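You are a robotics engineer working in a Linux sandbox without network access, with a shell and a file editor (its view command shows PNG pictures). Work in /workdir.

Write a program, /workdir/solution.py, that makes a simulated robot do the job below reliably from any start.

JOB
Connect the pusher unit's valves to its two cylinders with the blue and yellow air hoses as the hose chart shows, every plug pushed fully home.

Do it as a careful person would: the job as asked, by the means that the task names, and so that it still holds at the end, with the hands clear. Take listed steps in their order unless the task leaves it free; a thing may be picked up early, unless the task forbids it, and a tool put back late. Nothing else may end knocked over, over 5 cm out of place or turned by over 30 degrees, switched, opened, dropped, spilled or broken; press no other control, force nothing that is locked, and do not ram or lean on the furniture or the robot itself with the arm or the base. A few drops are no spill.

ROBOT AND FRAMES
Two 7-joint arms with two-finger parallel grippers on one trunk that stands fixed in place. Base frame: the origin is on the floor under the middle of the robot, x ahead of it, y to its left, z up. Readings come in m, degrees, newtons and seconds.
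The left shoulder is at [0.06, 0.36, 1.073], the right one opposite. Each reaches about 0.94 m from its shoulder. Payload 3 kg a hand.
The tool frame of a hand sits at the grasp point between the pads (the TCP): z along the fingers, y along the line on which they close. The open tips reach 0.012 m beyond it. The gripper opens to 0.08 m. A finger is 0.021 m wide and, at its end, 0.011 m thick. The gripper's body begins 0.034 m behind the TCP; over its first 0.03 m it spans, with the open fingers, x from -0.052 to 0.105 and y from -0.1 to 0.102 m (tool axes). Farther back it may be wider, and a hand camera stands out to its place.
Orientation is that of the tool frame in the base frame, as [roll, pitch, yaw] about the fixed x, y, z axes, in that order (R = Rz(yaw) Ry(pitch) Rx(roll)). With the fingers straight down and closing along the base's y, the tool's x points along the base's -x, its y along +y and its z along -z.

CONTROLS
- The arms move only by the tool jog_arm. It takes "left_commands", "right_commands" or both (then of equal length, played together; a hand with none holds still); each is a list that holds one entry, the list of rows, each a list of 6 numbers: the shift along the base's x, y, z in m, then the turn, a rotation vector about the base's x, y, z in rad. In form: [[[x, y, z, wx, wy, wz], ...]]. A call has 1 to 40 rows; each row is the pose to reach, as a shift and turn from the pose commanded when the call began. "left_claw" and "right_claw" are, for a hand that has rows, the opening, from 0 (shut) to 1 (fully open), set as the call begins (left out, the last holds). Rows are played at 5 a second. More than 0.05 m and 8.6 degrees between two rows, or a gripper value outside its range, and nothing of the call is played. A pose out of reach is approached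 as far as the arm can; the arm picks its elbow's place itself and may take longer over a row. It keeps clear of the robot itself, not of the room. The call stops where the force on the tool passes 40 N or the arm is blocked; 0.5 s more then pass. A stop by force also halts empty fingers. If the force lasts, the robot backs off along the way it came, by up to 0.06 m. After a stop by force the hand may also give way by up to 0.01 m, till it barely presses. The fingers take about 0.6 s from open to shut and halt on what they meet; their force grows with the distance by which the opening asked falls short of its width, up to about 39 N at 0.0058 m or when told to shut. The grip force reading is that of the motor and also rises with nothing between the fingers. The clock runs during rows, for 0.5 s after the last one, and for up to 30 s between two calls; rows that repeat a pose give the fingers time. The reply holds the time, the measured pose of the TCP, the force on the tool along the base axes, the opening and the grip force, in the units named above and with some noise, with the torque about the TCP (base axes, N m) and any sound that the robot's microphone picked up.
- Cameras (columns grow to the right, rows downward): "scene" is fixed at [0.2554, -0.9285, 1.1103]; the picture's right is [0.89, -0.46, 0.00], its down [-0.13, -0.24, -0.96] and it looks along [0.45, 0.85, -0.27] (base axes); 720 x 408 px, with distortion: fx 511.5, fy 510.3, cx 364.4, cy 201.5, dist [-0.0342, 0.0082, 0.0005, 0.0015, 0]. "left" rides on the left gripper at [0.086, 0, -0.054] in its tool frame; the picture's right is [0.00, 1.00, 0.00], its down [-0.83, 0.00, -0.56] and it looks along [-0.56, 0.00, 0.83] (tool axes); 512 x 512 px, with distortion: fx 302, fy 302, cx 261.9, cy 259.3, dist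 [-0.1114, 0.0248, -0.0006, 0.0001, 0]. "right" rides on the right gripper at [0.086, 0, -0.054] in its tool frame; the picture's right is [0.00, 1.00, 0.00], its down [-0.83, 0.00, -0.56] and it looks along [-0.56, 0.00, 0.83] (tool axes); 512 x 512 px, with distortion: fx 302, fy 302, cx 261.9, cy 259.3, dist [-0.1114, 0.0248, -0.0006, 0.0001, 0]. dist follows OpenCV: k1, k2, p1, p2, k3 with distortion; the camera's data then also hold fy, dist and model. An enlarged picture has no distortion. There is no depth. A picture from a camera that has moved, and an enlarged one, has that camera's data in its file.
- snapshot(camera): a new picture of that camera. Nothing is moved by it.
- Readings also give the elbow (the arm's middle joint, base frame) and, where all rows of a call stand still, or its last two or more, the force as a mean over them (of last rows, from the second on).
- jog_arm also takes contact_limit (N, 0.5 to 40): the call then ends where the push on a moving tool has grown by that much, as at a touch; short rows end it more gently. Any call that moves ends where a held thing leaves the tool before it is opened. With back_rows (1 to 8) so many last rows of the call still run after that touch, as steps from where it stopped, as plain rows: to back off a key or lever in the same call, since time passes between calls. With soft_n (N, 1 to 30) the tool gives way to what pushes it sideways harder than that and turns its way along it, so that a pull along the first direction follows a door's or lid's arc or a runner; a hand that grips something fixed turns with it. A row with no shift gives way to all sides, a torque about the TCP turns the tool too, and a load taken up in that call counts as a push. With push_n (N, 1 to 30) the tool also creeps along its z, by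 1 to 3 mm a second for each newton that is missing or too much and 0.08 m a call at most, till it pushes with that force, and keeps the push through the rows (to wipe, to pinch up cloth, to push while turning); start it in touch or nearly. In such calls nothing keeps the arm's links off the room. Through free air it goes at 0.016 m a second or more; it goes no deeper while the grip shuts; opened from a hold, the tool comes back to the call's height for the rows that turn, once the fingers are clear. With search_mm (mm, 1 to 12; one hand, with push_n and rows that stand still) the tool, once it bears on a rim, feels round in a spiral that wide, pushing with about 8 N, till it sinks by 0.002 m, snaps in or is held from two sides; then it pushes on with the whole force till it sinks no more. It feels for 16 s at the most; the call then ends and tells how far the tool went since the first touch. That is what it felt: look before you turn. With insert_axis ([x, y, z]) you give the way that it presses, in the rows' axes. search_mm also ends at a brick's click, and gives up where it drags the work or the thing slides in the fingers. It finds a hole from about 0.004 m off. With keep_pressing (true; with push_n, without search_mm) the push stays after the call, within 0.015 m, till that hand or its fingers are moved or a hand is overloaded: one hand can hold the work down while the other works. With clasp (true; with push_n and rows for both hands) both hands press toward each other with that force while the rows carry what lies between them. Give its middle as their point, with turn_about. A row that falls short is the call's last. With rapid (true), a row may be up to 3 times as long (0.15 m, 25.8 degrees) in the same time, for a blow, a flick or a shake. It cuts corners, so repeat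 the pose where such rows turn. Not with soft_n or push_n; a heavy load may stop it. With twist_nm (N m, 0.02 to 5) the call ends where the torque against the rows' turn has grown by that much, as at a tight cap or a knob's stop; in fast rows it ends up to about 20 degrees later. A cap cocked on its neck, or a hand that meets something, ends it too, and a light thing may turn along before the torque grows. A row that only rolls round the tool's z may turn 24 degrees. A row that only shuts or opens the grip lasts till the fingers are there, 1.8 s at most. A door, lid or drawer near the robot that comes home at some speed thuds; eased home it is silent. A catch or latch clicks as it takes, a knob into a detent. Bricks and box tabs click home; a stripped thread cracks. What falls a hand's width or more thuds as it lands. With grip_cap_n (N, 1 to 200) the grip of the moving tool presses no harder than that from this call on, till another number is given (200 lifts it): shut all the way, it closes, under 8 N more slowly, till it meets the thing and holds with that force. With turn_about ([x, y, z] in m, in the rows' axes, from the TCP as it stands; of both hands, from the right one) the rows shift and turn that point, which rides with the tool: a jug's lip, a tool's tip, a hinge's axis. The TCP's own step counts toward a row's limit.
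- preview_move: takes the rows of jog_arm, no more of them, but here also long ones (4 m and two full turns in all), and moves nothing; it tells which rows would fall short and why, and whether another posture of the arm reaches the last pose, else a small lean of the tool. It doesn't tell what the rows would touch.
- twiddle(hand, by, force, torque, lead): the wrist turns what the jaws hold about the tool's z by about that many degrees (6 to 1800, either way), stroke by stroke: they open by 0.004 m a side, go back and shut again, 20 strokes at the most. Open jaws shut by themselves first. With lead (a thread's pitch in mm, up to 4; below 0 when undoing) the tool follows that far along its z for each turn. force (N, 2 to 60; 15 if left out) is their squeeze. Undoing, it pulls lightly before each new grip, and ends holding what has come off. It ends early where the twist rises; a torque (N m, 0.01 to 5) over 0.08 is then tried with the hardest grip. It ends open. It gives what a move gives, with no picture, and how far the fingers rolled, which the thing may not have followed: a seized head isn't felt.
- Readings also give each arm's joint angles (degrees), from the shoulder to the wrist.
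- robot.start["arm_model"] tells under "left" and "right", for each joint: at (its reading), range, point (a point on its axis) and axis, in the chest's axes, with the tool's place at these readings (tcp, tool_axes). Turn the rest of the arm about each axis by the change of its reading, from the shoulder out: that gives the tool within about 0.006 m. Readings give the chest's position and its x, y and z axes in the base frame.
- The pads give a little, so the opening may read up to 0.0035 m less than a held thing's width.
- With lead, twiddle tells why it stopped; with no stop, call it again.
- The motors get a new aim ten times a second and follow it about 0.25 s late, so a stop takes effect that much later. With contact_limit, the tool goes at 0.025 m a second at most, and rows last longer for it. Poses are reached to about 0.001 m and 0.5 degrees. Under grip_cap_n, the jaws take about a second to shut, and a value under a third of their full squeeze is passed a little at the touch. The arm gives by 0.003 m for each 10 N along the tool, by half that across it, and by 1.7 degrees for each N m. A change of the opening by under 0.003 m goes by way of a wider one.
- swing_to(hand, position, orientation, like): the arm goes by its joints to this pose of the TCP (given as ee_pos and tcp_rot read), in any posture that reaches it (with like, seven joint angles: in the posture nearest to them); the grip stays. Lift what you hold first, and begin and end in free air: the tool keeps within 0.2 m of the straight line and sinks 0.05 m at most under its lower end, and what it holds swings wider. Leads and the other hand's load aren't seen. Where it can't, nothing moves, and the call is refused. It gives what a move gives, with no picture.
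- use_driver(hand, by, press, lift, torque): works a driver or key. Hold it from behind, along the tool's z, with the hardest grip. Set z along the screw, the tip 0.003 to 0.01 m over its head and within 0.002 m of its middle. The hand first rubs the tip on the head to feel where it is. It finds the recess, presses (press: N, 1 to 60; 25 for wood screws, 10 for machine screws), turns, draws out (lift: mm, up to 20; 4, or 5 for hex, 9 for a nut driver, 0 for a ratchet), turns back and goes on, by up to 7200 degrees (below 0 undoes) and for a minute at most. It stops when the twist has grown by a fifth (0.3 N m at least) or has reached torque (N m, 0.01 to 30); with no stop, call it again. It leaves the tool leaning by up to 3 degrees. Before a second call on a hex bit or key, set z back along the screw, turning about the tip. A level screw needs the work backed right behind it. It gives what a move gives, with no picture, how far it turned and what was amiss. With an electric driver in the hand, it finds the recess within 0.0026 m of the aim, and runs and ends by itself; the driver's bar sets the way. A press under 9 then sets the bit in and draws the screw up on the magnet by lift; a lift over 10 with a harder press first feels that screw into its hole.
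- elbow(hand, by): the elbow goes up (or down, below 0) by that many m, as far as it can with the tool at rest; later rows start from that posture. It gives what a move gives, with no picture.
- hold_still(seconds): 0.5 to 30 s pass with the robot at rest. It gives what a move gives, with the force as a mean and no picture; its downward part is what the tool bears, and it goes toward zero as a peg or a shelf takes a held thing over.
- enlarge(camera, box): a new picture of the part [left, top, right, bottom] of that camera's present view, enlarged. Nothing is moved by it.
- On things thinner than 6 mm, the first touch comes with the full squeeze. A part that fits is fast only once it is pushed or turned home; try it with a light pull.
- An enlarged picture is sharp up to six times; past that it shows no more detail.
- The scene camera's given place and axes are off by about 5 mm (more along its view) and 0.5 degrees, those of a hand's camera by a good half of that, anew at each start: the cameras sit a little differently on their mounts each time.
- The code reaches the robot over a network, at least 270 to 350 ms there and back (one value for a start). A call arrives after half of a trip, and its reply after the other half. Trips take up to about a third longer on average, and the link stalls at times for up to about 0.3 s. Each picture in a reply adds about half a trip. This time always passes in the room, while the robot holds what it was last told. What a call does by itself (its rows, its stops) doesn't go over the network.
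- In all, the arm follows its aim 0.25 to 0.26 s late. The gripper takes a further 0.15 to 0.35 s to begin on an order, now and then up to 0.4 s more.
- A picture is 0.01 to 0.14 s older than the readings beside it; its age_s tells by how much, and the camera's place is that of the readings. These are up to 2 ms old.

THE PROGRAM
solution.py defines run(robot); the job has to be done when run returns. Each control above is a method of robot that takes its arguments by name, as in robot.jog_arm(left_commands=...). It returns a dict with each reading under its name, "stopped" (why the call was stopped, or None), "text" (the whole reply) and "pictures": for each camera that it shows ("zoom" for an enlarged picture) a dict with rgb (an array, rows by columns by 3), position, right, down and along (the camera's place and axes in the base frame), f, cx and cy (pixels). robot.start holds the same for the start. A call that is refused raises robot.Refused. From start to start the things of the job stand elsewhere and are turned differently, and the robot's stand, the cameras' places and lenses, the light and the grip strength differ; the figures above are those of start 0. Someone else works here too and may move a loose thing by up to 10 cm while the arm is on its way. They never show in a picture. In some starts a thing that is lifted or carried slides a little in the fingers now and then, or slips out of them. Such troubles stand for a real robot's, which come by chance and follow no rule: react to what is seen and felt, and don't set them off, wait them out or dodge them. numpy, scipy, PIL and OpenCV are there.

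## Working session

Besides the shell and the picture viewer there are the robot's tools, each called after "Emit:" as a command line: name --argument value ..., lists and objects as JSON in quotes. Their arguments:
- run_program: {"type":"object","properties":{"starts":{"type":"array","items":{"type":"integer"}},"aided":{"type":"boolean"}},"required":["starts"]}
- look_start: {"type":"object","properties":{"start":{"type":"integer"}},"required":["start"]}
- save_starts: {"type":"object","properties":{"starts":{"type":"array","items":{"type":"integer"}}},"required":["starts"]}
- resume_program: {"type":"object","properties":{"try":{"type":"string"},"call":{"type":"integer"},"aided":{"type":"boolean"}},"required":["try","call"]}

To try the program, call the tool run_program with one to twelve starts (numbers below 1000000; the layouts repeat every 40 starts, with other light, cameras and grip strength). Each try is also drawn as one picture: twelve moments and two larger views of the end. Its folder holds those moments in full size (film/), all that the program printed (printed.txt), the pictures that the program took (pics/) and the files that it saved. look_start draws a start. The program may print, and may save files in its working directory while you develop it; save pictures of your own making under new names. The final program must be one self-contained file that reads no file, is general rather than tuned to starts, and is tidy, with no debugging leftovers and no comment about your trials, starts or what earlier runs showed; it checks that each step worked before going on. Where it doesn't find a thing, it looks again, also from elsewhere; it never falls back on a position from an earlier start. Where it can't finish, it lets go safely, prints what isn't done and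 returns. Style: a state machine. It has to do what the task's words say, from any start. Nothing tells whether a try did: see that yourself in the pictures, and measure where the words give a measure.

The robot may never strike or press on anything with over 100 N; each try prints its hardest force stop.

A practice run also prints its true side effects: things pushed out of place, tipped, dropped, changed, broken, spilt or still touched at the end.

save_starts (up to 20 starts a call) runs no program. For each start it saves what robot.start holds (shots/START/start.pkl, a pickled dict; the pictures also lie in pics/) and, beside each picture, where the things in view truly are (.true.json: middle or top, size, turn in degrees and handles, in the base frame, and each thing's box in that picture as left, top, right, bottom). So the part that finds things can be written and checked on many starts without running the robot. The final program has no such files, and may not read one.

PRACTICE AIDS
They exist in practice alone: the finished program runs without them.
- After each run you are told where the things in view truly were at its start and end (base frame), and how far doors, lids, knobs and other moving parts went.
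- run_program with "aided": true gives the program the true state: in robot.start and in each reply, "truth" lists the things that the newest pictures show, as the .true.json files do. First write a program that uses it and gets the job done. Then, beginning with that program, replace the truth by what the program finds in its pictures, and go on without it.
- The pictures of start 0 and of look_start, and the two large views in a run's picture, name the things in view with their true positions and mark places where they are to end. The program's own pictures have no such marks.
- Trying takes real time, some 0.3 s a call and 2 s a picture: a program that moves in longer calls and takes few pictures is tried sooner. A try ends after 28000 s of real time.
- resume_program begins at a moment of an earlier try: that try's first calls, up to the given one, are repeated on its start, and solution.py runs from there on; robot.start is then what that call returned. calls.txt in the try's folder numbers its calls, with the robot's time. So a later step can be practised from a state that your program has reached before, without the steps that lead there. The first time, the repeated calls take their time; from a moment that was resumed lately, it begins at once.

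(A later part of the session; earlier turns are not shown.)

```bash
cd /workdir && cat src/b3_bench.py src/b4_plan.py
```

```text
# ---------------------------------------------------------------- the bench and the hand

# The unit as boxes: x range, y range and top.
UNIT_PARTS = [((0.002, 0.14), (-0.292, 0.292), -0.027), ((0.0, 0.11), (-0.262, 0.262), 0.012),
              ((0.005, 0.11), (-0.268, 0.268), 0.026), ((0.017, 0.11), (-0.268, 0.268), 0.04),
              ((0.016, 0.09), (-0.072, 0.072), 0.050), ((0.13, 0.4), (-0.3, 0.3), 0.3)]
STRANGE_TOP = 0.05              # the height assumed for anything else that stands on the table

# Points on the underside of the hand's body, camera and fingers, in the tool frame.
HAND = np.r_[box_corners((-0.05, -0.035, -0.015, 0.01, 0.035), np.linspace(-0.103, 0.103, 9), [-0.034]),
             box_corners((0.07, 0.105), (-0.016, 0.016), [-0.048]),
             box_corners((-0.008, 0.0105), (-0.022, 0, 0.022), [0.01, -0.008]),
             box_corners((-0.0105, 0.0105), (-0.036, 0.036), [-0.025])]
TILT = 20.0                     # the hand's tilt at a port: its body then passes over the valve caps
RAKE_TILT = 27.0                # its tilt for reaching behind a hose that lies close to the unit
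GRIP_BACK = 0.018               # how far behind its front a barrel is held
GAP = 0.022                     # the opening with which the fingers go round a plug or a tube
STANDOFF = 0.055                # how far before its port a carried plug is lined up


def touch_height(tilt):
    """The height of the TCP at which the fingertips touch the table."""
    return TABLE + 0.012 * np.cos(np.radians(tilt)) + 0.0105 * np.abs(np.sin(np.radians(tilt)))


def at_height(poses, z):
    poses = np.array(poses, float)
    poses[..., 2] = z
    return poses


def signed_distance(inside):
    """Distance in cells from the marked region, below zero within it."""
    inside = inside.astype(np.uint8)
    return np.clip(cv2.distanceTransform(1 - inside, cv2.DIST_L2, 5) - cv2.distanceTransform(inside, cv2.DIST_L2, 5),
                   -200, 200)


class Bench:
    """Where the table is free, which ports are filled, what stands in the hand's way and how far the arm reaches."""
    ORIGIN = np.array([-0.45, -0.66, TABLE])
    CELL = 0.003
    SHAPE = (220, 440, 36)

    def __init__(self, views, shoulder, filled):
        self.shoulder, self.filled = shoulder, filled
        cells = np.stack(np.meshgrid(*map(np.arange, self.SHAPE[:2]), [0], indexing="ij"), -1)[:, :, 0]
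        points = self.ORIGIN + self.CELL * cells
        x, y = points[..., 0], points[..., 1]
        before_unit = np.abs(y) < 0.3
        green = np.max([sample(view.greenness(), view.project(points)) for view in views], 0)
        green = (green > 0.58 * np.median(green[before_unit & (x > -0.2) & (x < 0)])).astype(np.uint8)
        green = cv2.morphologyEx(green, cv2.MORPH_OPEN, np.ones((3, 3)))
        green = cv2.morphologyEx(green, cv2.MORPH_CLOSE, np.ones((11, 11))) > 0
        self.edge = edge = np.median(x[green.argmax(0), 0][before_unit[0]])
        table = np.where(before_unit, (x >= edge) & (x < 0), green & (x >= edge))
        height = np.where(table | before_unit | (x < edge + 0.02), TABLE - 1, STRANGE_TOP)
        plugs = [((-BARREL, 0), PORTS[name][0] + np.array([-BARREL_R, BARREL_R]), BARREL_R) for name in filled]
        for (x0, x1), (y0, y1), top in UNIT_PARTS + plugs:
            inside = (x >= x0 - 0.0005) & (x <= x1) & (y >= y0 - 0.0015) & (y <= y1 + 0.0015)
            height[inside] = np.maximum(height[inside], top)
        levels = TABLE + self.CELL * np.arange(self.SHAPE[2])
        self.free = self.CELL * np.dstack([signed_distance(height > z - 0.003) for z in levels])
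        self.table = self.CELL * signed_distance(~table | (np.abs(y) > 0.43))

    def cells(self, points):
        cells = np.round((points - self.ORIGIN[:points.shape[-1]]) / self.CELL).astype(int)
        return tuple(np.moveaxis(np.clip(cells, 0, np.array(self.SHAPE[:points.shape[-1]]) - 1), -1, 0))

    def table_margin(self, points):
        return self.table[self.cells(points[..., :2])]

    def hand_margin(self, poses):
        """For hand poses (x, y, z, yaw, tilt): the room to the nearest fixed thing or to the end of the reach."""
        axes = hand_axes(poses[..., 3], poses[..., 4])
        room = self.free[self.cells(poses[..., None, :3] + HAND @ np.swapaxes(axes, -1, -2))].min(-1) - 0.004
        fingers = axes[..., 2]
        arm = poses[..., :3] - 0.207 * fingers - self.shoulder
        axial = (arm * fingers).sum(-1)
        radial = np.linalg.norm(arm - axial[..., None] * fingers, axis=-1)
        reach = 0.705 - np.hypot(axial, radial - 0.088)
        bearing = np.degrees(np.arctan2(poses[..., 1] - self.shoulder[1], poses[..., 0] - self.shoulder[0]))
        twist = np.minimum(poses[..., 3] - bearing + 130, 170 - np.abs(poses[..., 3]))
        return np.minimum.reduce([room, reach, twist / 1500])


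# ---------------------------------------------------------------- choosing the next step

SLACK_LENGTH = 0.15             # the length over which the table's friction outweighs the tube's stiffness
PLUG_FRICTION = 3.5             # a plug drags so many times harder than a like length of tube
HALF_NODES = np.arange(2 * NODES - 1) / 2
THICKNESS = np.interp(np.minimum(HALF_NODES, HALF_NODES[::-1]), [0, 0.5, 2.5, 3.5], [0.006, 0.007, 0.007, TUBE_R])
HARMLESS = 0.6                  # the harm that a connection may do without tidying being considered
WORTHWHILE = 0.45               # the least gain for which a hose is tidied
OVER_TUBES = 0.0048             # how much higher the fingertips are held to pass over a lying tube
HANG = 0.35                     # the height from which a hose that is held by one plug hangs clear of the table
LANES = -0.11 - 0.01 * np.arange(12)    # the places in x at which the tail of a hanging hose may be laid down


def link_angles(nodes):
    steps = np.diff(nodes, axis=-2)
    return np.unwrap(np.arctan2(steps[..., 1], steps[..., 0]), axis=-1)


def drag(nodes, held, goals, anchored, aloft):
    """Where a springy hose on a rough table goes when one of its nodes is led straight to a goal.

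    held and goals have one entry for each trial: the node's index and its new place. anchored: the first plug is
    in a port. aloft: so many nodes are lifted on either side of the held one.
    """
    index, links = np.arange(NODES), np.arange(NODES - 1)
    lever = LINK * ((links < index[:, None]).astype(float) - (links < held[:, None, None]))
    bends = np.diff(np.eye(NODES - 1), axis=0)
    springs = bends.T @ (np.where((links[:-1] < 2) | (links[:-1] > NODES - 5), 30, 1)[:, None] * bends) / LINK
    friction = np.where((index < 4) | (index > NODES - 5), PLUG_FRICTION, 1.0) * LINK / SLACK_LENGTH ** 3
    friction = friction * np.where((np.abs(index - held[:, None]) < aloft) | (anchored & (index < 11)), 0.05, 1.0)
    fixed = anchored & (index < 4)
    friction[:, fixed] = 1e5
    angles = np.tile(link_angles(nodes), (len(held), 1))
    before = nodes
    for place in np.linspace(nodes[held], goals, 6)[1:, :, None]:
        slide = 0.02
        now = place + lever @ np.stack([np.cos(angles), np.sin(angles)], -1)
        for _ in range(4):
            weighted = np.swapaxes(lever * (friction / (slide + 0.001))[..., None], 1, 2)
            pull = weighted @ (now - before)
            slope = pull[..., 1] * np.cos(angles) - pull[..., 0] * np.sin(angles) + angles @ springs
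            curve = (weighted @ lever) * np.cos(angles[:, None] - angles[..., None]) + springs + 3 * np.eye(NODES - 1)
            angles = angles - np.clip(np.linalg.solve(curve, slope[..., None])[..., 0], -0.6, 0.6)
            now = place + lever @ np.stack([np.cos(angles), np.sin(angles)], -1)
            slide = np.linalg.norm(now - before, axis=-1)
        before = np.where(fixed[:, None], nodes, now)
    return now


def table_poses(places, yaw, tilt):
    """Hand poses with the fingertips on the table."""
    return np.stack(np.broadcast_arrays(places[..., 0], places[..., 1], touch_height(tilt), yaw, tilt), -1)


def beside(poses, points):
    """How far points lie ahead of the hand and to its left."""
    offsets = points - poses[..., None, :2]
    ahead = direction(poses[..., None, 3])
    return (offsets * ahead[..., :2]).sum(-1), offsets[..., 1] * ahead[..., 0] - offsets[..., 0] * ahead[..., 1]


def halved(values):
    """Values at the nodes of each hose, with those half way between them put in."""
    doubled = np.repeat(values, 2, axis=-2)
    return (doubled[..., 1:, :] + doubled[..., :-1, :]) / 2


def touching(line, other):
    """From 0 to 1: whether two lines of nodes cross or lie against each other."""
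    a, b = ((nodes[..., 0] + 1j * nodes[..., 1]).astype(np.complex64) for nodes in (line, other))
    return np.clip((0.015 - np.abs(a[..., :, None] - b[..., None, :]).min((-1, -2))) / 0.006, 0, 1)


def pushed(before, after):
    """How far the ends of a hose were pushed ahead, which is less sure than pulling."""
    outward = (before[[0, -1]] - before[[3, -4]]) / (3 * LINK)
    return np.maximum(((after - before)[..., [0, -1], :] * outward).sum(-1), 0)


def plug_grip(nodes, node):
    """The hand's pose for gripping the plug at this node so that it can be pushed into a port."""
    along = nodes[..., node - 1, :] - nodes[..., node + 1, :]
    along = along if node == GRIP_NODES[0] else -along
    return table_poses(nodes[..., node, :], np.degrees(np.arctan2(along[..., 1], along[..., 0])), TILT)


def twisted(nodes, seated):
    """Whether the tail of a hose that sits in this port curls away from the partner, so that it would end crossed."""
    angles = link_angles(nodes)
    return (angles[..., -1] - angles[..., 0]) * (PORTS[PARTNER[seated]][0] - PORTS[seated][0]) > 0


def laying_way(start, port, lane):
    """Hand poses that lift a hose by one plug till it hangs free, swing it over to the port's half of the unit
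    and lay it down, so that its tail will lie out to that side on the lane once the plug is in."""
    side, share = np.sign(PORTS[port][0]), np.linspace(0, 1, 10)
    arc = share * np.pi / 2
    across = min(abs(PORTS[port][0]), 0.054) + 0.2 - 0.235 * np.sin(arc)
    laying = np.stack([np.full_like(arc, lane + 0.028), side * across, 0.04 + 0.26 * np.cos(arc),
                       side * (36 * share ** 2 - 84), TILT * (2 * share - 1)], -1)
    top = np.array([np.clip(start[0], -0.17, -0.12), np.clip(start[1], -0.3, 0.22 if start[3] > 0 else 0.08),
                    HANG, start[3], TILT])
    middle = (top + at_height(laying[0], HANG)) / 2
    middle[[0, 1, 4]] = middle[0] + 0.06 * direction(middle[3])[0], min(middle[1], 0.1), TILT
    return np.r_[[at_height(start, 0.035), top, middle, at_height(laying[0], HANG)], laying]


def tail_grip(port, lane):
    """The hand's pose at the free plug of a hose that has been laid down and plugged into this port."""
    side = np.sign(PORTS[PARTNER[port]][0] - PORTS[port][0])
    return table_poses(np.array([lane, PORTS[port][0] + 0.275 * side]), 90 * side, TILT)


@lru_cache(None)
def laid(port, lane):
    """Where that hose lies."""
    line = np.c_[PLUG_NODES[0] - LINK * np.arange(NODES), np.full(NODES, PORTS[port][0])]
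    return drag(line, np.array(GRIP_NODES[1:]), tail_grip(port, lane)[None, :2], True, NODES)[0]


@lru_cache(None)
def loop(port):
    """Where the finished hose from this port to its partner lies."""
    half = (PORTS[PARTNER[port]][0] - PORTS[port][0]) / 2
    run = np.clip((np.arange(NODES - 1) - (NODES - 2) / 2) * LINK / (0.04 + 1.2 * abs(half)), -1, 1)
    steps = direction(180 - np.sign(half) * 90 * (1 + np.sin(run * np.pi / 2)))[:, :2]
    line = np.r_[[[0, 0]], np.cumsum(LINK * steps, axis=0)]
    return line * [0.96, 2 * half / line[-1, 1]] + [PLUG_NODES[0], PORTS[port][0]]


def short_of(margin, enough, width):
    """From 0 to 1: whether the margin is less than enough."""
    return 0.5 - 0.5 * np.tanh((margin - enough) / width)


@dataclass
class Step:
    """The fingers go down at grip, to a node of the hose. They then bring its plug to the port (connect), push home
    a plug that sticks in the port (reseat), carry the node to the goal (shift) or sweep, shut, along the table to
    the goal (rake). A loose hose is laid out along the lane on its way to the port."""
    kind: str
    hose: Hose
    node: int
    grip: np.ndarray
    goal: np.ndarray
    port: str = None
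    lane: float = LANES[5]
    worth: float = 0.0


class Planner:
    """Weighs each possible step by the layout that it would leave.

    In a good layout each unfinished hose lies well back from the table's edge and has a plug that the fingers can
    get at, and will still get at when the other hoses are in place.
    """

    def __init__(self, bench, hoses, setbacks, tidied, rng):
        self.bench, self.hoses, self.setbacks, self.tidied, self.rng = bench, hoses, setbacks, tidied, rng
        nodes = np.array([hose.nodes() for hose in hoses])
        self.layout, self.heights = nodes[..., :2], nodes[..., 2]
        self.tops = halved(nodes)[..., 2] + THICKNESS - TABLE
        self.lying = self.heights < TABLE + 0.016
        self.ports = [hose.ports for hose in hoses]
        self.troubles_now = self.troubles(self.layout[None], self.ports)[0]
        self.stuck = [hose.doubtful or not all(hose.plugs) for hose in hoses]

    def finger_rooms(self, poses, layouts, opening, hose=None, node=None):
        """The room between the fingers' footprint and each piece of hose, but for the piece that they take."""
        ahead, left = beside(poses[:, None], halved(layouts))
        over = np.stack([np.abs(ahead) - 0.013, np.abs(left) - opening / 2 - 0.0115])
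        room = np.hypot(*np.maximum(over, 0)) + np.minimum(over.max(0), 0) - THICKNESS - 0.001
        if hose is not None:
            room[:, hose] += np.abs(HALF_NODES - np.reshape(node, (-1, 1))) < 4
        return room

    def finger_margin(self, poses, *where):
        """The least of that room, among the pieces that the fingertips don't pass over."""
        tips = poses[:, 2] - touch_height(poses[:, 4])
        return (self.finger_rooms(poses, *where) + (self.tops < tips[:, None, None] + 0.003)).min((1, 2))

    def reach_margin(self, poses):
        return np.minimum(self.bench.hand_margin(poses), self.bench.table_margin(poses) - 0.006)

    def plug_trouble(self, layouts, k, node):
        """About how many steps of tidying it takes till this plug can be gripped."""
        grip = plug_grip(layouts[:, k], node)
        reach = self.reach_margin(grip)
        rooms = self.finger_rooms(grip, layouts, GAP, k, node)
        tall = self.tops > OVER_TUBES + 0.003
        return (short_of(reach, 0.001, 0.006) + np.clip(-10 * reach, 0, 1.5)
                + 0.7 * short_of(rooms.min((1, 2)), 0.002, 0.007) + 0.5 * short_of(rooms[:, tall].min(1), 0.002, 0.007))

    def hose_trouble(self, layouts, k, seated, to_come):
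        """The like for a whole hose, of which one plug will do; to_come: the loops that may cover it later."""
        nodes = layouts[:, k]
        if seated:
            plugs = self.plug_trouble(layouts, k, GRIP_NODES[1]) + 1.5 * twisted(nodes, seated)
        else:
            gaps = np.linalg.norm(nodes[:, GRIP_NODES, None] - to_come, axis=-1).min(-1, initial=1).T
            inside = (np.abs(nodes[:, GRIP_NODES, 1].T) < 0.2) & (nodes[:, GRIP_NODES, 0].T > -0.16) & (len(to_come) > 0)
            each = [self.plug_trouble(layouts, k, node) for node in GRIP_NODES]
            each = np.array(each) + 0.6 * np.maximum(short_of(gaps, 0.03, 0.015), inside)
            plugs = 0.92 * each.min(0) + 0.08 * np.minimum(each.max(0), 2)
        brink = np.maximum(self.bench.edge + 0.04 - nodes[..., 0].min(1), 0) / 0.03
        astray = 6 * np.maximum(0.005 - self.bench.table_margin(nodes[:, 4 * bool(seated):]), 0).sum(1)
        return plugs + astray + brink * np.minimum(brink, 2) * (0.4 if seated else 1.0)

    def troubles(self, layouts, ports):
        troubles = np.zeros(layouts.shape[:2])
        done = {port for ends in ports if all(ends) for port in ends}
        to_come = [loop(valve) for valve in VALVES if valve not in done]
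        to_come = np.reshape(to_come if len(to_come) > 1 else [], (-1, 2))[::2]
        for k, ends in enumerate(ports):
            if not all(ends):
                troubles[:, k] = self.hose_trouble(layouts, k, ends[0], to_come)
        return troubles

    def repeats(self, steps, kind, poses):
        """How many of these steps were of this kind and began near these poses."""
        return sum((np.linalg.norm(poses[..., :2] - step.grip[:2], axis=-1) < 0.015) * 1.0
                   for step in steps if step.kind == kind) + np.zeros(poses.shape[:-1])

    def connections(self):
        filled = self.bench.filled
        for k, hose in enumerate(self.hoses):
            seated = hose.ports[0]
            if seated:
                ports = [] if hose.doubtful or PARTNER[seated] in filled else [PARTNER[seated]]
            else:
                ports = [pair[0] for pair in CHART if PORTS[pair[0]][1] == hose.colour and not filled & set(pair)]
            for end, node in enumerate(GRIP_NODES):
                if not hose.plugs[end] or hose.ports[end] or not ports:
                    continue
                grip = plug_grip(self.layout[k], node)
                if not self.lying[k, node] or self.repeats(self.setbacks, "connect", grip) > 1:
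                    self.stuck[k] = True
                elif min(self.reach_margin(grip), self.finger_margin(grip[None], self.layout[None], GAP, k, node)) > 0:
                    yield from (self.connection(port, k, node, grip) for port in ports)

    def connection(self, port, k, node, grip):
        """The step that brings this plug to the port; its worth is less the harm that the finished hose would do."""
        hose, seated = self.hoses[k], self.ports[k][0]
        layout, ports = self.layout.copy(), list(self.ports)
        layout[k], ports[k] = loop(port), (port, PARTNER[port])
        troubles = self.troubles(layout[None], ports)[0]
        harm = np.maximum(troubles - self.troubles_now, 0).sum() + 0.5 * self.repeats(self.setbacks, "connect", grip)
        burden = sum(chance * (0.3 if all(other.ports) else 1.0) for _, other, chance in hose.burdens)
        if seated:
            harm += 0.1 * troubles.sum() + 1.5 * burden + 1.5 * twisted(self.layout[k], seated)
            return Step("connect", hose, node, grip, grip, port, worth=-harm)
        layouts = np.repeat(self.layout[None], len(LANES), 0)
        layouts[:, k] = [laid(port, lane) for lane in LANES]
        tails = np.convolve(self.hose_trouble(layouts, k, port, ()), [0.15, 0.22, 0.26, 0.22, 0.15], "valid")
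        harm += 0.1 + 0.25 * troubles.sum() + burden + 0.7 * tails.min()
        return Step("connect", hose, node, grip, grip, port, LANES[2 + tails.argmin()], -harm)

    def weigh(self, kind, k, nodes, grips, goals, layouts, risk, doubt):
        """These ways to tidy as steps, each with its gain. k and nodes tell where each one takes hold; a hose
        may end farther out than foreseen, by the share doubt of its way."""
        moved = np.linalg.norm(layouts - self.layout, axis=-1)
        anchors = np.array([bool(ends[0]) for ends in self.ports])
        kink = np.degrees(np.abs(np.diff(link_angles(layouts) - link_angles(self.layout), axis=-1))).max((1, 2))
        freed = np.clip(moved[:, self.stuck][..., GRIP_NODES].max((1, 2), initial=0) / 0.05, 0, 1)
        unsure = np.reshape(doubt, (-1, 1, 1)) * np.minimum(moved, 0.08)
        overhang = np.minimum(self.bench.edge + 0.02 + unsure - layouts[..., 0], unsure).max(2)
        risk = (risk + 0.5 * self.repeats(self.setbacks, kind, grips) + 0.15 * self.repeats(self.tidied, kind, grips)
                + 0.03 * np.maximum(kink - 12, 0) + 300 * moved[:, anchors, :4].max((1, 2), initial=0)
                + 0.5 * np.linalg.norm(goals[:, :2] - grips[:, :2], axis=1) + np.abs(goals[:, 3] - grips[:, 3]) / 400
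                + (np.where(anchors, 18, 60) * np.maximum(overhang, 0)).sum(1))
        worth = (self.troubles_now - self.troubles(layouts, self.ports)).sum(1) + 0.8 * freed - risk
        return [Step(kind, self.hoses[k[i]], nodes[i], grips[i], goals[i], worth=worth[i]) for i in range(len(k))]

    def search(self, try_out, trials, spread):
        """The steps that come of these trials, and of more trials scattered round the best of them."""
        trials, steps = try_out(trials, 300)
        if not steps:
            return []
        best = trials[np.argsort([-step.worth for step in steps])[:8]]
        trials = np.tile(best, (100, 1))
        return steps + try_out(trials + spread * self.rng.standard_normal(trials.shape), 120)[1]

    def holds(self, k):
        """The nodes of a hose that can be gripped, with the hand's poses there; its plugs come up more often.
        A plug is thick enough to be gripped with the fingertips above the tubes around it."""
        hose, line = self.hoses[k], self.layout[k]
        last = NODES - 6 if all(hose.plugs) else min(len(hose.path) // 2, NODES - 6)
        holds = [(node, 0.0, 0.0) for node in range(min(18, last - 4) if hose.ports[0] else 6, last)]
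        holds += [(node, tilt, tips) for node, plug in zip(GRIP_NODES, hose.plugs) if plug and not plug.port
                  for tilt in (0.0, TILT) for tips in (0.0, OVER_TUBES)] * 8
        nodes, tilts, tips = np.repeat(np.reshape(holds, (-1, 3)), 2, axis=0).T
        nodes = nodes.astype(int)
        along = line[nodes + 1] - line[nodes - 1]
        yaws = wrap(np.degrees(np.arctan2(along[:, 1], along[:, 0])) + 180 * (np.arange(len(nodes)) % 2))
        grips = table_poses(line[nodes], yaws, tilts)
        grips[:, 2] += np.maximum(tips, self.heights[k, nodes] - TABLE - 0.008)
        room = np.minimum(self.reach_margin(grips), self.finger_margin(grips, self.layout[None], GAP, k, nodes))
        usable = room > np.where(np.isin(nodes, GRIP_NODES), 0, 0.002)
        return nodes[usable], grips[usable]

    def shifts(self, k):
        """Ways to carry a plug or a piece of tube of hose k to another place. A trial is a hold and a move.
        The hand turns as the hose would by itself, since a hose that is turned by force swings far. The tail of a
        hose that is plugged in has to end well to one side, or it springs out over the table's edge."""
        line, seated = self.layout[k], self.ports[k][0]
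        hold_nodes, hold_grips = self.holds(k)

        def try_out(trials, count):
            nodes, grips = hold_nodes[trials[:, 0].astype(int)], hold_grips[trials[:, 0].astype(int)]
            places = grips[:, :2] + trials[:, 1:]
            good = ((self.bench.table_margin(places) > 0.03) & (places[:, 0] > self.bench.edge + 0.035)
                    & (np.linalg.norm(trials[:, 1:], axis=1) > 0.015))
            if seated:
                good &= np.linalg.norm(places - line[3], axis=1) < 0.92 * LINK * (nodes - 3)
                good &= np.abs(places[:, 1] - line[0, 1]) > 0.23 - LINK * (GRIP_NODES[1] - nodes) * 0.8
            trials, nodes, grips, places = (values[good][:count] for values in (trials, nodes, grips, places))
            if not len(trials):
                return trials, []
            layouts = np.repeat(self.layout[None], len(nodes), 0)
            layouts[:, k] = drag(line, nodes, places, bool(seated), 7)
            swings = (link_angles(layouts[:, k]) - link_angles(line))[np.arange(len(nodes)), nodes]
            goals = table_poses(places, grips[:, 3] + wrap(np.degrees(swings)), grips[:, 4])
            by_plug = np.isin(nodes, GRIP_NODES)
            goals[:, 2] += OVER_TUBES * (by_plug & (grips[:, 2] > goals[:, 2] + 0.002))
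            nearer = (np.linalg.norm(grips[:, None, :2] - line[[0, -1]], axis=-1)
                      - np.linalg.norm(places[:, None] - line[[0, -1]], axis=-1)) * [not seated, 1]
            lengths = np.c_[nodes, NODES - 1 - nodes] / NODES
            risk = (9 * (np.maximum(nearer, pushed(line, layouts[:, k])) * lengths ** 2).sum(1) + 0.5 * ~by_plug
                    + 15 * (grips[:, 2] - touch_height(grips[:, 4])))
            if seated:
                risk += 25 * np.maximum(0.23 - np.abs(layouts[:, k, GRIP_NODES[1], 1] - line[0, 1]), 0)
            way = np.linspace(grips[:, :2], places, 20, axis=1)
            above = {id(other): chance for _, other, chance in self.hoses[k].burdens}
            for j, other in enumerate(self.hoses):
                if j != k:
                    risk += (0.2 * bool(other.ports[0]) + 0.7 * above.get(id(other), 0)) * touching(way, self.layout[j])
            good = (self.bench.hand_margin(goals) > 0.002) & (self.finger_margin(goals, layouts, GAP, k, nodes) > 0.002)
            steps = self.weigh("shift", np.full(len(nodes), k), nodes, grips, goals, layouts, risk,
                               np.where(by_plug, 0.25, 0.5))
            return trials[good], [step for step, usable in zip(steps, good) if usable]

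        if not len(hold_nodes):
            return []
        moves = np.array([(0.04, 0.04), (0.07, 0.14)] * 1500) * self.rng.standard_normal((3000, 2))
        return self.search(try_out, np.c_[self.rng.integers(len(hold_nodes), size=len(moves)), moves], (0, 0.012, 0.025))

    def rakes(self):
        """Ways to sweep what lies before the shut fingers toward the robot. A trial is a hose, its node,
        how far beyond that the fingers come down, their yaw and the length of the sweep."""
        traced = np.array([NODES if all(hose.plugs) else len(hose.path) // 2 for hose in self.hoses])

        def try_out(trials, count):
            k, nodes = trials[:, 0].astype(int), np.clip(trials[:, 1], 4, NODES - 5).astype(int)
            beyond, yaws, lengths = trials[:, 2:].T
            ahead = direction(yaws)[:, :2]
            places = self.layout[k, nodes] + beyond[:, None] * ahead
            grips = table_poses(places, yaws, np.where(places[:, 0] > -0.06, RAKE_TILT, TILT))
            goals = table_poses(grips[:, :2] - lengths[:, None] * ahead, yaws, TILT)
            good = (self.lying[k, nodes] & (nodes < traced[k]) & (goals[:, 0] > self.bench.edge + 0.08)
                    & (beyond > 0) & (lengths > beyond + 0.01))
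            good[good] = self.finger_margin(grips[good], self.layout[None], 0.0) > -0.005
            good[good] = self.bench.hand_margin(np.linspace(grips[good], goals[good], 6)).min(0) > 0
            trials, k, nodes, grips, goals, lengths = (values[good][:count]
                                                       for values in (trials, k, nodes, grips, goals, lengths))
            if not len(trials):
                return trials, []
            layouts = np.repeat(self.layout[None], len(k), 0)
            risk = 30 * np.maximum(0.002 - self.finger_margin(grips, self.layout[None], 0.0), 0)
            for j, line in enumerate(self.layout):
                ahead, left = beside(grips, line)
                depth = np.where((np.abs(left) < 0.0125) & (ahead < 0), ahead + lengths[:, None] + 0.009, -1)
                hit = np.flatnonzero(depth.max(1) > 0)
                if all(self.ports[j]):
                    risk[hit] += 1.5
                elif len(hit):
                    held = depth[hit].argmax(1)
                    ends = line[held] - depth[hit, held, None] * direction(grips[hit, 3])[:, :2]
                    layouts[hit, j] = drag(line, held, ends, bool(self.ports[j][0]), 0)
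                    risk[hit] += np.where((held > 3) & (held < NODES - 4) & self.lying[j, held], 0.1, 1.5)
            return trials, self.weigh("rake", k, nodes, grips, goals, layouts, risk, 0.25)

        hoses = self.rng.choice([k for k, ends in enumerate(self.ports) if not all(ends)], 3000)
        sweeps = self.rng.uniform((4, 0.011, -35, 0.04), (NODES - 4, 0.026, 35, 0.16), (len(hoses), 4))
        sweeps[::2, 2] *= 0.1
        return self.search(try_out, np.c_[hoses, sweeps], (0, 2, 0.002, 5, 0.015))

    def choose(self):
        """Connects where that does no harm, else tidies; the longer it has tidied, the more a step has to gain."""
        connect = max(self.connections(), key=lambda step: step.worth, default=None)
        if connect and -connect.worth < HARMLESS:
            return connect
        tidying = [step for k, ends in enumerate(self.ports) if not all(ends) for step in self.shifts(k)]
        tidy = max(tidying + self.rakes(), key=lambda step: step.worth, default=None)
        if not (connect and tidy):
            return connect or tidy
        return tidy if tidy.worth > WORTHWHILE + 0.01 * len(self.tidied) ** 2 + max(0.2 * connect.worth, -0.5) else connect
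```

```bash
cd /workdir && cat src/c_arm.py src/d_job.py
```

```text
# ---------------------------------------------------------------- the arm

MOST_ROWS = 34                  # of one call, leaving a few for a hand that has to straighten up first


def hand_frame(pose):
    return Frame(np.asarray(pose[:3], float), hand_axes(pose[3], pose[4]))


class Arm:
    """Moves one arm to hand poses (x, y, z, yaw, tilt) in the work frame, and takes its camera's pictures."""

    def __init__(self, robot, side):
        self.robot, self.side = robot, side
        self.reply = robot.start
        self.work = IDENTITY
        self.mount = tool_frame(robot.start, side).inverse() @ camera_frame(robot.start["pictures"][side])
        self.camera_error = IDENTITY
        self.gains = None
        self.heard = ""

    @property
    def frame(self):
        return self.work.inverse() @ tool_frame(self.reply, self.side)

    @property
    def pose(self):
        frame = self.frame
        yaw = np.degrees(np.arctan2(-frame.R[0, 1], frame.R[1, 1]))
        fingers = frame.R[:, 2]
        return np.r_[frame.p, yaw, np.degrees(np.arctan2(fingers @ direction(yaw), -fingers[2]))]

    @property
    def width(self):
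        return self.reply[self.side + "_width"]

    def play(self, rows, **options):
        """One call through these poses; False if it was stopped or refused."""
        here = tool_frame(self.reply, self.side)
        frames = [self.work @ hand_frame(row) for row in rows]
        offsets = np.array([np.r_[frame.p - here.p, Rotation.from_matrix(frame.R @ here.R.T).as_rotvec()]
                            for frame in frames])
        parts = int(max(np.linalg.norm(offsets[0, :3]) / 0.045, np.degrees(np.linalg.norm(offsets[0, 3:])) / 8)) + 1
        offsets = np.r_[np.linspace(0, offsets[0], parts + 1)[1:-1], offsets]
        try:
            self.reply = self.robot.jog_arm(**{self.side + "_commands": [offsets.tolist()]}, **options)
        except self.robot.Refused:
            return False
        self.listen(self.reply)
        return not self.reply["stopped"]

    def move(self, *poses, step=0.04, rest=1, **options):
        """Goes through the poses; False if it was stopped or fell short."""
        rows = [self.pose]
        for pose in np.array(poses, float):
            change = pose - rows[-1]
            count = max(np.linalg.norm(change[:3]) / step, np.linalg.norm(change[3:]) / 7.5, 1)
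            rows += list(np.linspace(rows[-1], pose, int(np.ceil(count)) + 1)[1:])
        goal = rows[-1]
        rows = rows[1:] + [goal] * rest
        while rows:
            turned = np.abs(np.array(rows[:MOST_ROWS])[:, 3] - rows[0][3]) > 140
            count = turned.argmax() if turned.any() else MOST_ROWS
            if not self.play(rows[:count], **options):
                return False
            rows = rows[count:]
        miss = np.abs(self.pose - goal)
        return miss[:3].max() < 0.008 and miss[3:].max() < 4

    def settle(self, pose, **options):
        """Goes to the pose and takes out what is left of the error."""
        for _ in range(3):
            if not self.move(pose, step=0.01, rest=2, **options):
                return False
            if np.abs(self.pose - pose)[:3].max() < 0.0005:
                break
        return True

    def listen(self, reply):
        self.heard += str(reply.get("heard", ""))
        return reply

    def set_opening(self, opening):
        self.play([self.pose] * 4, **self.claw(opening))

    def claw(self, opening):
        return {self.side + "_claw": opening / 0.08}

    def view(self, picture, hide_hand=True):
        given = self.work.inverse() @ camera_frame(picture)
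        view = View(picture, given @ self.camera_error, given @ self.mount.inverse())
        if hide_hand:
            view.hide_hand(self.width)
        if self.gains is None:
            self.gains = colour_gains(view)
        view.classify(self.gains)
        return view

    def look(self):
        return self.view(self.listen(self.robot.snapshot(camera=self.side))["pictures"][self.side])

    def look_at(self, point, radius, hide_hand=True):
        """An enlarged picture of what lies within this radius of the point."""
        lens = self.robot.start["pictures"][self.side]
        whole = View(lens, self.frame @ self.mount @ self.camera_error, self.frame)
        half = radius / whole.pixel_size(point)
        middle = np.clip(whole.project(point), half, np.array(whole.rgb.shape[1::-1]) - half - 1)
        box = [int(round(edge)) for edge in np.r_[middle - half, middle + half]]
        return self.view(self.listen(self.robot.enlarge(camera=self.side, box=box))["pictures"]["zoom"], hide_hand)


# ---------------------------------------------------------------- the job

PARKED = (0.35, 0.5, 1.12, 0, 0)                # the left hand, in the base frame
SEARCH_POSES = [(0.62, -0.15, 1.0, 0, 5), (0.55, -0.15, 1.08, 0, 5), (0.58, -0.32, 1.05, 0, 5),
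                (0.58, 0.02, 1.05, 0, 5), (0.48, -0.15, 1.08, 0, 15)]
CALIBRATION_POSES = [(-0.08, 0.10, 0.10, 0, 28), (-0.09, 0.06, 0.11, -45, 12), (-0.09, -0.06, 0.11, 45, 12),
                     (-0.08, -0.10, 0.10, 0, 28), (-0.07, 0, 0.14, 0, -12)]
SURVEY_POSES = np.array([(-0.17, -0.22, 0.235, 0, 0), (-0.10, -0.08, 0.21, 0, -15),
                         (-0.10, 0.08, 0.21, 0, -15), (-0.17, 0.22, 0.235, 0, 0)])
TRAVEL_HEIGHT = 0.11
LEAST_WIDTH = 0.0108            # the opening reads more than this while the fingers hold a barrel
MOST_STEPS = 60
MOST_ATTEMPTS = 4               # at one port before the plug is let go


def port_grip(port):
    """The hand's pose for gripping a plug that sticks in this port."""
    return np.array([-0.024, PORTS[port][0], touch_height(TILT) - TABLE - BARREL_R, 0, TILT])


class Job:
    """The state machine: each state is a method that returns the next one, or None at the end."""

    def __init__(self, robot):
        self.robot = robot
        self.arm = Arm(robot, "right")
        self.rng = np.random.default_rng(0)
        self.search_poses = list(SEARCH_POSES)
        self.table_felt = False
        self.table_error = 0.0      # how much higher the table was felt than it is taken to be
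        self.latched = set()        # ports whose plug has gone home and withstood a pull
        self.silent = set()         # those of them at which no snap was heard
        self.setbacks = []          # steps that went wrong
        self.tidied = []            # the tidying steps since the last connection
        self.steps = self.relooks = self.attempts = 0
        self.hoses, self.bench, self.step = [], None, None
        self.held = None            # the gripped plug, in the tool frame
        self.way = None             # the poses by which the held hose is lifted and laid out

    def run(self):
        state = self.prepare
        while state:
            state = state()

    # ---- looking

    def prepare(self):
        Arm(self.robot, "left").move(PARKED)
        return self.find_unit

    def find_unit(self):
        arm = self.arm
        arm.work = IDENTITY
        if not self.search_poses:
            return self.finish
        arm.move(self.search_poses.pop(0), **arm.claw(0.08))
        unit = find_port_row(arm.look())
        if unit is None or np.linalg.norm(unit.p - arm.frame.p) > 0.45:
            return self.find_unit
        arm.work = unit
        return self.calibrate

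    def calibrate(self):
        """Measures the unit's place and the camera's mounting from several close views of the port rings."""
        arm, sightings = self.arm, []
        for pose in CALIBRATION_POSES:
            arm.move(pose, rest=2)
            view = arm.look()
            sightings += [(view, name, ring_middle(view, IDENTITY, name)) for name in PORTS]
        sightings = [sighting for sighting in sightings if sighting[2] is not None]
        if len(sightings) < 14:
            return self.find_unit
        unit, error, miss = calibrate(sightings, IDENTITY)
        if miss > 0.6:
            return self.find_unit
        arm.work, arm.camera_error = arm.work @ unit, error
        return self.survey

    def survey(self):
        """Looks over the whole table, from other places each time it has to look again."""
        arm, views = self.arm, []
        scatter = self.rng.uniform(-1, 1, SURVEY_POSES.shape) * [0.03, 0.04, 0.02, 15, 0]
        for pose in (SURVEY_POSES + scatter * (self.relooks > 0))[::1 if arm.pose[1] < 0 else -1]:
            arm.move(pose, **arm.claw(0.08))
            views.append(arm.look())
        self.bench = Bench(views, arm.work.inner(SHOULDER_PLACE), filled_ports(views))
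        self.hoses = find_hoses(views, self.bench)
        whole = len(self.hoses) == len(CHART) and self.latched <= self.bench.filled
        traced = all(all(hose.plugs) and not (hose.doubtful and all(hose.ports)) for hose in self.hoses)
        if self.relooks < (3 if not whole else 1 if not traced else 0):
            self.relooks += 1
            return self.survey
        if "pop" in arm.heard and self.latched <= self.bench.filled:
            self.latched.clear()        # some plug has come unlatched without leaving its port
        self.latched &= self.bench.filled
        self.relooks, arm.heard = 0, ""
        return self.plan

    def plan(self):
        self.steps += 1
        self.attempts = 0
        if all(set(hose.ports) <= self.latched for hose in self.hoses) or self.steps > MOST_STEPS:
            return self.finish
        for hose in self.hoses:
            for port, node in zip(hose.ports, GRIP_NODES):
                if port and port not in self.latched:
                    self.step = Step("reseat", hose, node, port_grip(port), tail_grip(PARTNER[port], LANES[5]), port)
                    return self.approach
        self.step = Planner(self.bench, self.hoses, self.setbacks, self.tidied, self.rng).choose()
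        if self.step is None:
            self.relooks = 1
            return self.survey
        self.tidied = [] if self.step.kind == "connect" else self.tidied + [self.step]
        return self.approach

    # ---- taking hold

    def approach(self):
        """Hovers over the grip, checks that the hose still lies there and comes down close to it."""
        arm, step = self.arm, self.step
        hover = at_height(step.grip, step.grip[2] + 0.05)
        if not (arm.move(at_height(hover, TRAVEL_HEIGHT), **arm.claw(0.0 if step.kind == "rake" else GAP), rest=0)
                and arm.move(hover, rest=2, step=0.02)):
            return self.set_back
        if step.kind == "connect":
            seen = step.hose.plugs[GRIP_NODES.index(step.node)]
            view = arm.look_at(seen.along(-0.012), 0.035)
            lying = Plug(seen.colour, np.r_[seen.front[:2], TABLE + BARREL_R], seen.heading)
            plug = fit_plug([view], lying, (0.003, 0.002, 0, 5, 0), band=0.002)
            if plug.quality < 0.45 or np.linalg.norm(plug.front - lying.front) > 0.009:
                return self.set_back
            step.grip = table_poses(plug.along(-GRIP_BACK), step.grip[3] + wrap(plug.heading - step.grip[3]), TILT)
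            step.goal = step.grip.copy()
            if self.bench.hand_margin(step.grip) < -0.004:
                return self.set_back
        elif not still_there(arm.look(), step.hose, step.node):
            return self.set_back
        if not arm.settle(at_height(step.grip, step.grip[2] + 0.017), contact_limit=6):
            return self.set_back
        if step.kind == "reseat":
            return self.grip if arm.settle(step.grip, contact_limit=5) else self.set_back
        on_table = step.grip[2] < touch_height(step.grip[4]) + 0.002
        return self.feel_table if on_table and not self.table_felt else self.descend

    def feel_table(self):
        """Lowers the fingers till they touch the table, which has to be about where it is expected."""
        arm, grip = self.arm, self.step.grip
        heights = grip[2] + np.linspace(0.005, -0.005, 16)
        arm.move(*(at_height(grip, z) for z in heights), step=0.003, contact_limit=4)
        error = arm.pose[2] - grip[2]
        if abs(error) > 0.0022:
            return self.set_back
        self.table_felt, self.table_error = True, error
        return self.descend

    def descend(self):
        """Brings the fingers down round the hose, to just above what it lies on."""
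        arm, step = self.arm, self.step
        step.grip[2] += self.table_error + (0.0016 if step.kind == "rake" else 0.0008)
        heights = [z for z in step.grip[2] + np.linspace(0.004, 0.001, 4) if z < arm.pose[2]]
        arm.move(*(at_height(step.grip, z) for z in heights), step.grip, step=0.002, contact_limit=4)
        if arm.pose[2] > step.grip[2] + 0.0018:
            return self.set_back
        return self.rake if step.kind == "rake" else self.grip

    def grip(self):
        arm, step = self.arm, self.step
        on_plug = step.node in GRIP_NODES
        arm.set_opening(0.0 if on_plug else 0.001)
        if not (0.002 if step.kind == "shift" else LEAST_WIDTH) < arm.width < (0.0145 if on_plug else 0.0065):
            return self.set_back
        if step.kind == "shift":
            return self.shift
        height = 0.0 if step.kind == "reseat" else TABLE + BARREL_R
        front = np.r_[arm.pose[:2], height] + GRIP_BACK * direction(arm.pose[3])
        self.held = Plug(step.hose.colour, front, arm.pose[3]).moved(arm.frame.inverse())
        return self.push if step.kind == "reseat" else self.lift if self.hose_is_loose() else self.carry

    def lead(self, goal, lowest):
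        """Carries what is held over to the goal, as low as the things on the way allow."""
        start = self.arm.pose
        for z in np.arange(lowest, 0.075, 0.005):
            way = np.linspace(at_height(start, z), at_height(goal, z), 30)
            if self.bench.hand_margin(way).min() > 0:
                break
        return self.arm.move(way[0], way[-1], step=0.015, rest=0, contact_limit=10)

    # ---- tidying

    def rake(self):
        goal = at_height(self.step.goal, self.step.goal[2] + self.table_error + 0.0016)
        swept = self.arm.move(goal, step=0.01, contact_limit=8)
        return self.release if swept else self.set_back

    def shift(self):
        if not self.lead(self.step.goal, TABLE + 0.035):
            self.setbacks.append(self.step)
        return self.set_down

    def set_down(self):
        """Lowers what is held till it meets the table or whatever lies there."""
        pose = self.arm.pose
        if self.arm.width > 0.002:
            low = self.step.goal[2] + self.table_error + 0.002
            self.arm.move(at_height(pose, low + 0.003), at_height(pose, low + 0.0015), at_height(pose, low),
                          step=0.004, contact_limit=4)
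        return self.release

    # ---- connecting

    def pose_for(self, front):
        """The hand pose that holds the plug level, facing the unit, with its front at this place."""
        plug = self.held.moved(hand_frame((0, 0, 0, 0, TILT)))
        tilt = np.clip(TILT - plug.pitch, TILT - 5, TILT + 9)
        plug = self.held.moved(hand_frame((0, 0, 0, 0, tilt)))
        return np.r_[front - plug.along(STEM) + [STEM, 0, 0], 0, tilt]

    def hose_is_loose(self):
        return PARTNER[self.step.port] not in self.bench.filled

    def lift(self):
        """Lifts the hose by its plug till it hangs free, unless something holds it down."""
        arm, step = self.arm, self.step
        self.way = laying_way(arm.pose, step.port, step.lane)
        step.goal = at_height(arm.pose, touch_height(TILT))
        arm.move(*self.way[:2], step=0.015, contact_limit=8)
        if arm.reply["stopped"]:
            self.setbacks.append(step)
            return self.shift
        return self.lay_out

    def lay_out(self):
        """Brings the hanging hose over its lane and lays it down there, the tail first."""
        arm = self.arm
        arm.move(*self.way[2:4], step=0.012, rest=6)
        if arm.width > LEAST_WIDTH:
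            arm.move(*self.way[4:], step=0.02, rest=0)
        return self.carry if arm.width > LEAST_WIDTH and self.attempts < MOST_ATTEMPTS else self.set_down

    def carry(self):
        lined_up = self.pose_for(port_place(self.step.port) - [STANDOFF, 0, 0])
        return self.inspect if self.lead(lined_up, 0.035) else self.take_back

    def inspect(self):
        """Looks how the plug sits between the fingers now."""
        arm = self.arm
        if not arm.move(self.pose_for(port_place(self.step.port) + [-0.028, 0, 0.012]), step=0.01, contact_limit=8):
            return self.take_back
        expected = self.held.moved(arm.frame)
        view = arm.look_at(expected.along(-0.014), 0.02, hide_hand=False)
        plug = fit_held_plug(view, expected)
        self.held = plug.moved(arm.frame.inverse())
        standard = self.held.moved(hand_frame((0, 0, 0, 0, TILT)))
        if plug.quality < 0.35 or abs(standard.pitch) > 12 or standard.front[0] < 0.0145 or arm.width < LEAST_WIDTH:
            return self.take_back
        return self.line_up

    def line_up(self):
        self.attempts += 1
        before_port = self.pose_for(port_place(self.step.port) - [STEM + 0.009, 0, 0])
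        return self.push if self.arm.settle(before_port, contact_limit=5) else self.withdraw

    def push(self):
        """Pushes the plug in till it snaps; failing that, feels for the way in and pushes harder."""
        arm = self.arm
        arm.heard = ""
        arm.move(self.pose_for(port_place(self.step.port) + [0.009, 0, 0]), step=0.0012, contact_limit=17)
        if "snap" not in arm.heard:
            arm.play([arm.pose] * 2, push_n=24, search_mm=4, insert_axis=arm.work.R[:, 0].tolist())
        return self.test_hold

    def test_hold(self):
        """A plug that is home has snapped in and withstands a light pull."""
        arm, port = self.arm, self.step.port
        home = arm.pose
        arm.move(home - [0.014, 0, 0, 0, 0], step=0.0008, contact_limit=5)
        sounds, arm.heard = arm.heard, ""
        if arm.width < LEAST_WIDTH:
            return self.set_back
        if not arm.reply["stopped"] or home[0] - arm.pose[0] > 0.003:
            return self.withdraw
        if "snap" in sounds and "pop" not in sounds.rpartition("snap")[2]:
            self.silent.discard(port)
        elif self.attempts < MOST_ATTEMPTS:
            return self.regrip
        else:
            self.silent.add(port)
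        self.latched.add(port)
        return self.release

    def regrip(self):
        """Takes a new hold of a plug that sticks short of home, so that the fingers don't cant it."""
        arm, step = self.arm, self.step
        self.attempts += 1
        step.kind, step.grip = "reseat", port_grip(step.port)
        arm.set_opening(GAP)
        return self.grip if arm.settle(step.grip, contact_limit=5) else self.set_back

    def withdraw(self):
        """Draws a plug that has not gone home back from its port."""
        arm = self.arm
        if not arm.move(np.r_[-0.028 - GRIP_BACK, arm.pose[1:]], step=0.002, contact_limit=8):
            return self.set_back
        return self.inspect if self.attempts < MOST_ATTEMPTS else self.take_back

    def take_back(self):
        """Gives the port up for now. A loose hose is laid out again: pushed back, it would bow over the edge."""
        self.setbacks.append(self.step)
        self.attempts = MOST_ATTEMPTS
        if self.arm.width < 0.002:
            return self.release
        return self.lift if self.hose_is_loose() else self.shift

    # ---- letting go

    def set_back(self):
        self.setbacks.append(self.step)
        return self.release

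    def release(self):
        arm = self.arm
        if self.step.kind != "rake" and arm.width < GAP - 0.003:
            arm.set_opening(GAP)
        pose = arm.pose
        if self.step.kind == "rake":
            pose[:2] += 0.008 * direction(pose[3])[:2]
        arm.move(pose, at_height(pose, max(pose[2], TRAVEL_HEIGHT)), step=0.015, rest=0)
        return self.survey

    def finish(self):
        hoses = {frozenset(hose.ports): hose for hose in self.hoses if set(hose.ports) <= self.latched}
        for valve, cylinder in CHART:
            hose = hoses.get(frozenset((valve, cylinder)))
            if hose is None:
                print(f"Not done: the hose from {valve} to {cylinder}.")
            elif hose.doubtful or self.silent & {valve, cylinder}:
                print(f"Plugged in, but not confirmed: the hose from {valve} to {cylinder}.")
            else:
                print(f"Done: {valve} to {cylinder}.")


def run(robot):
    Job(robot).run()
```

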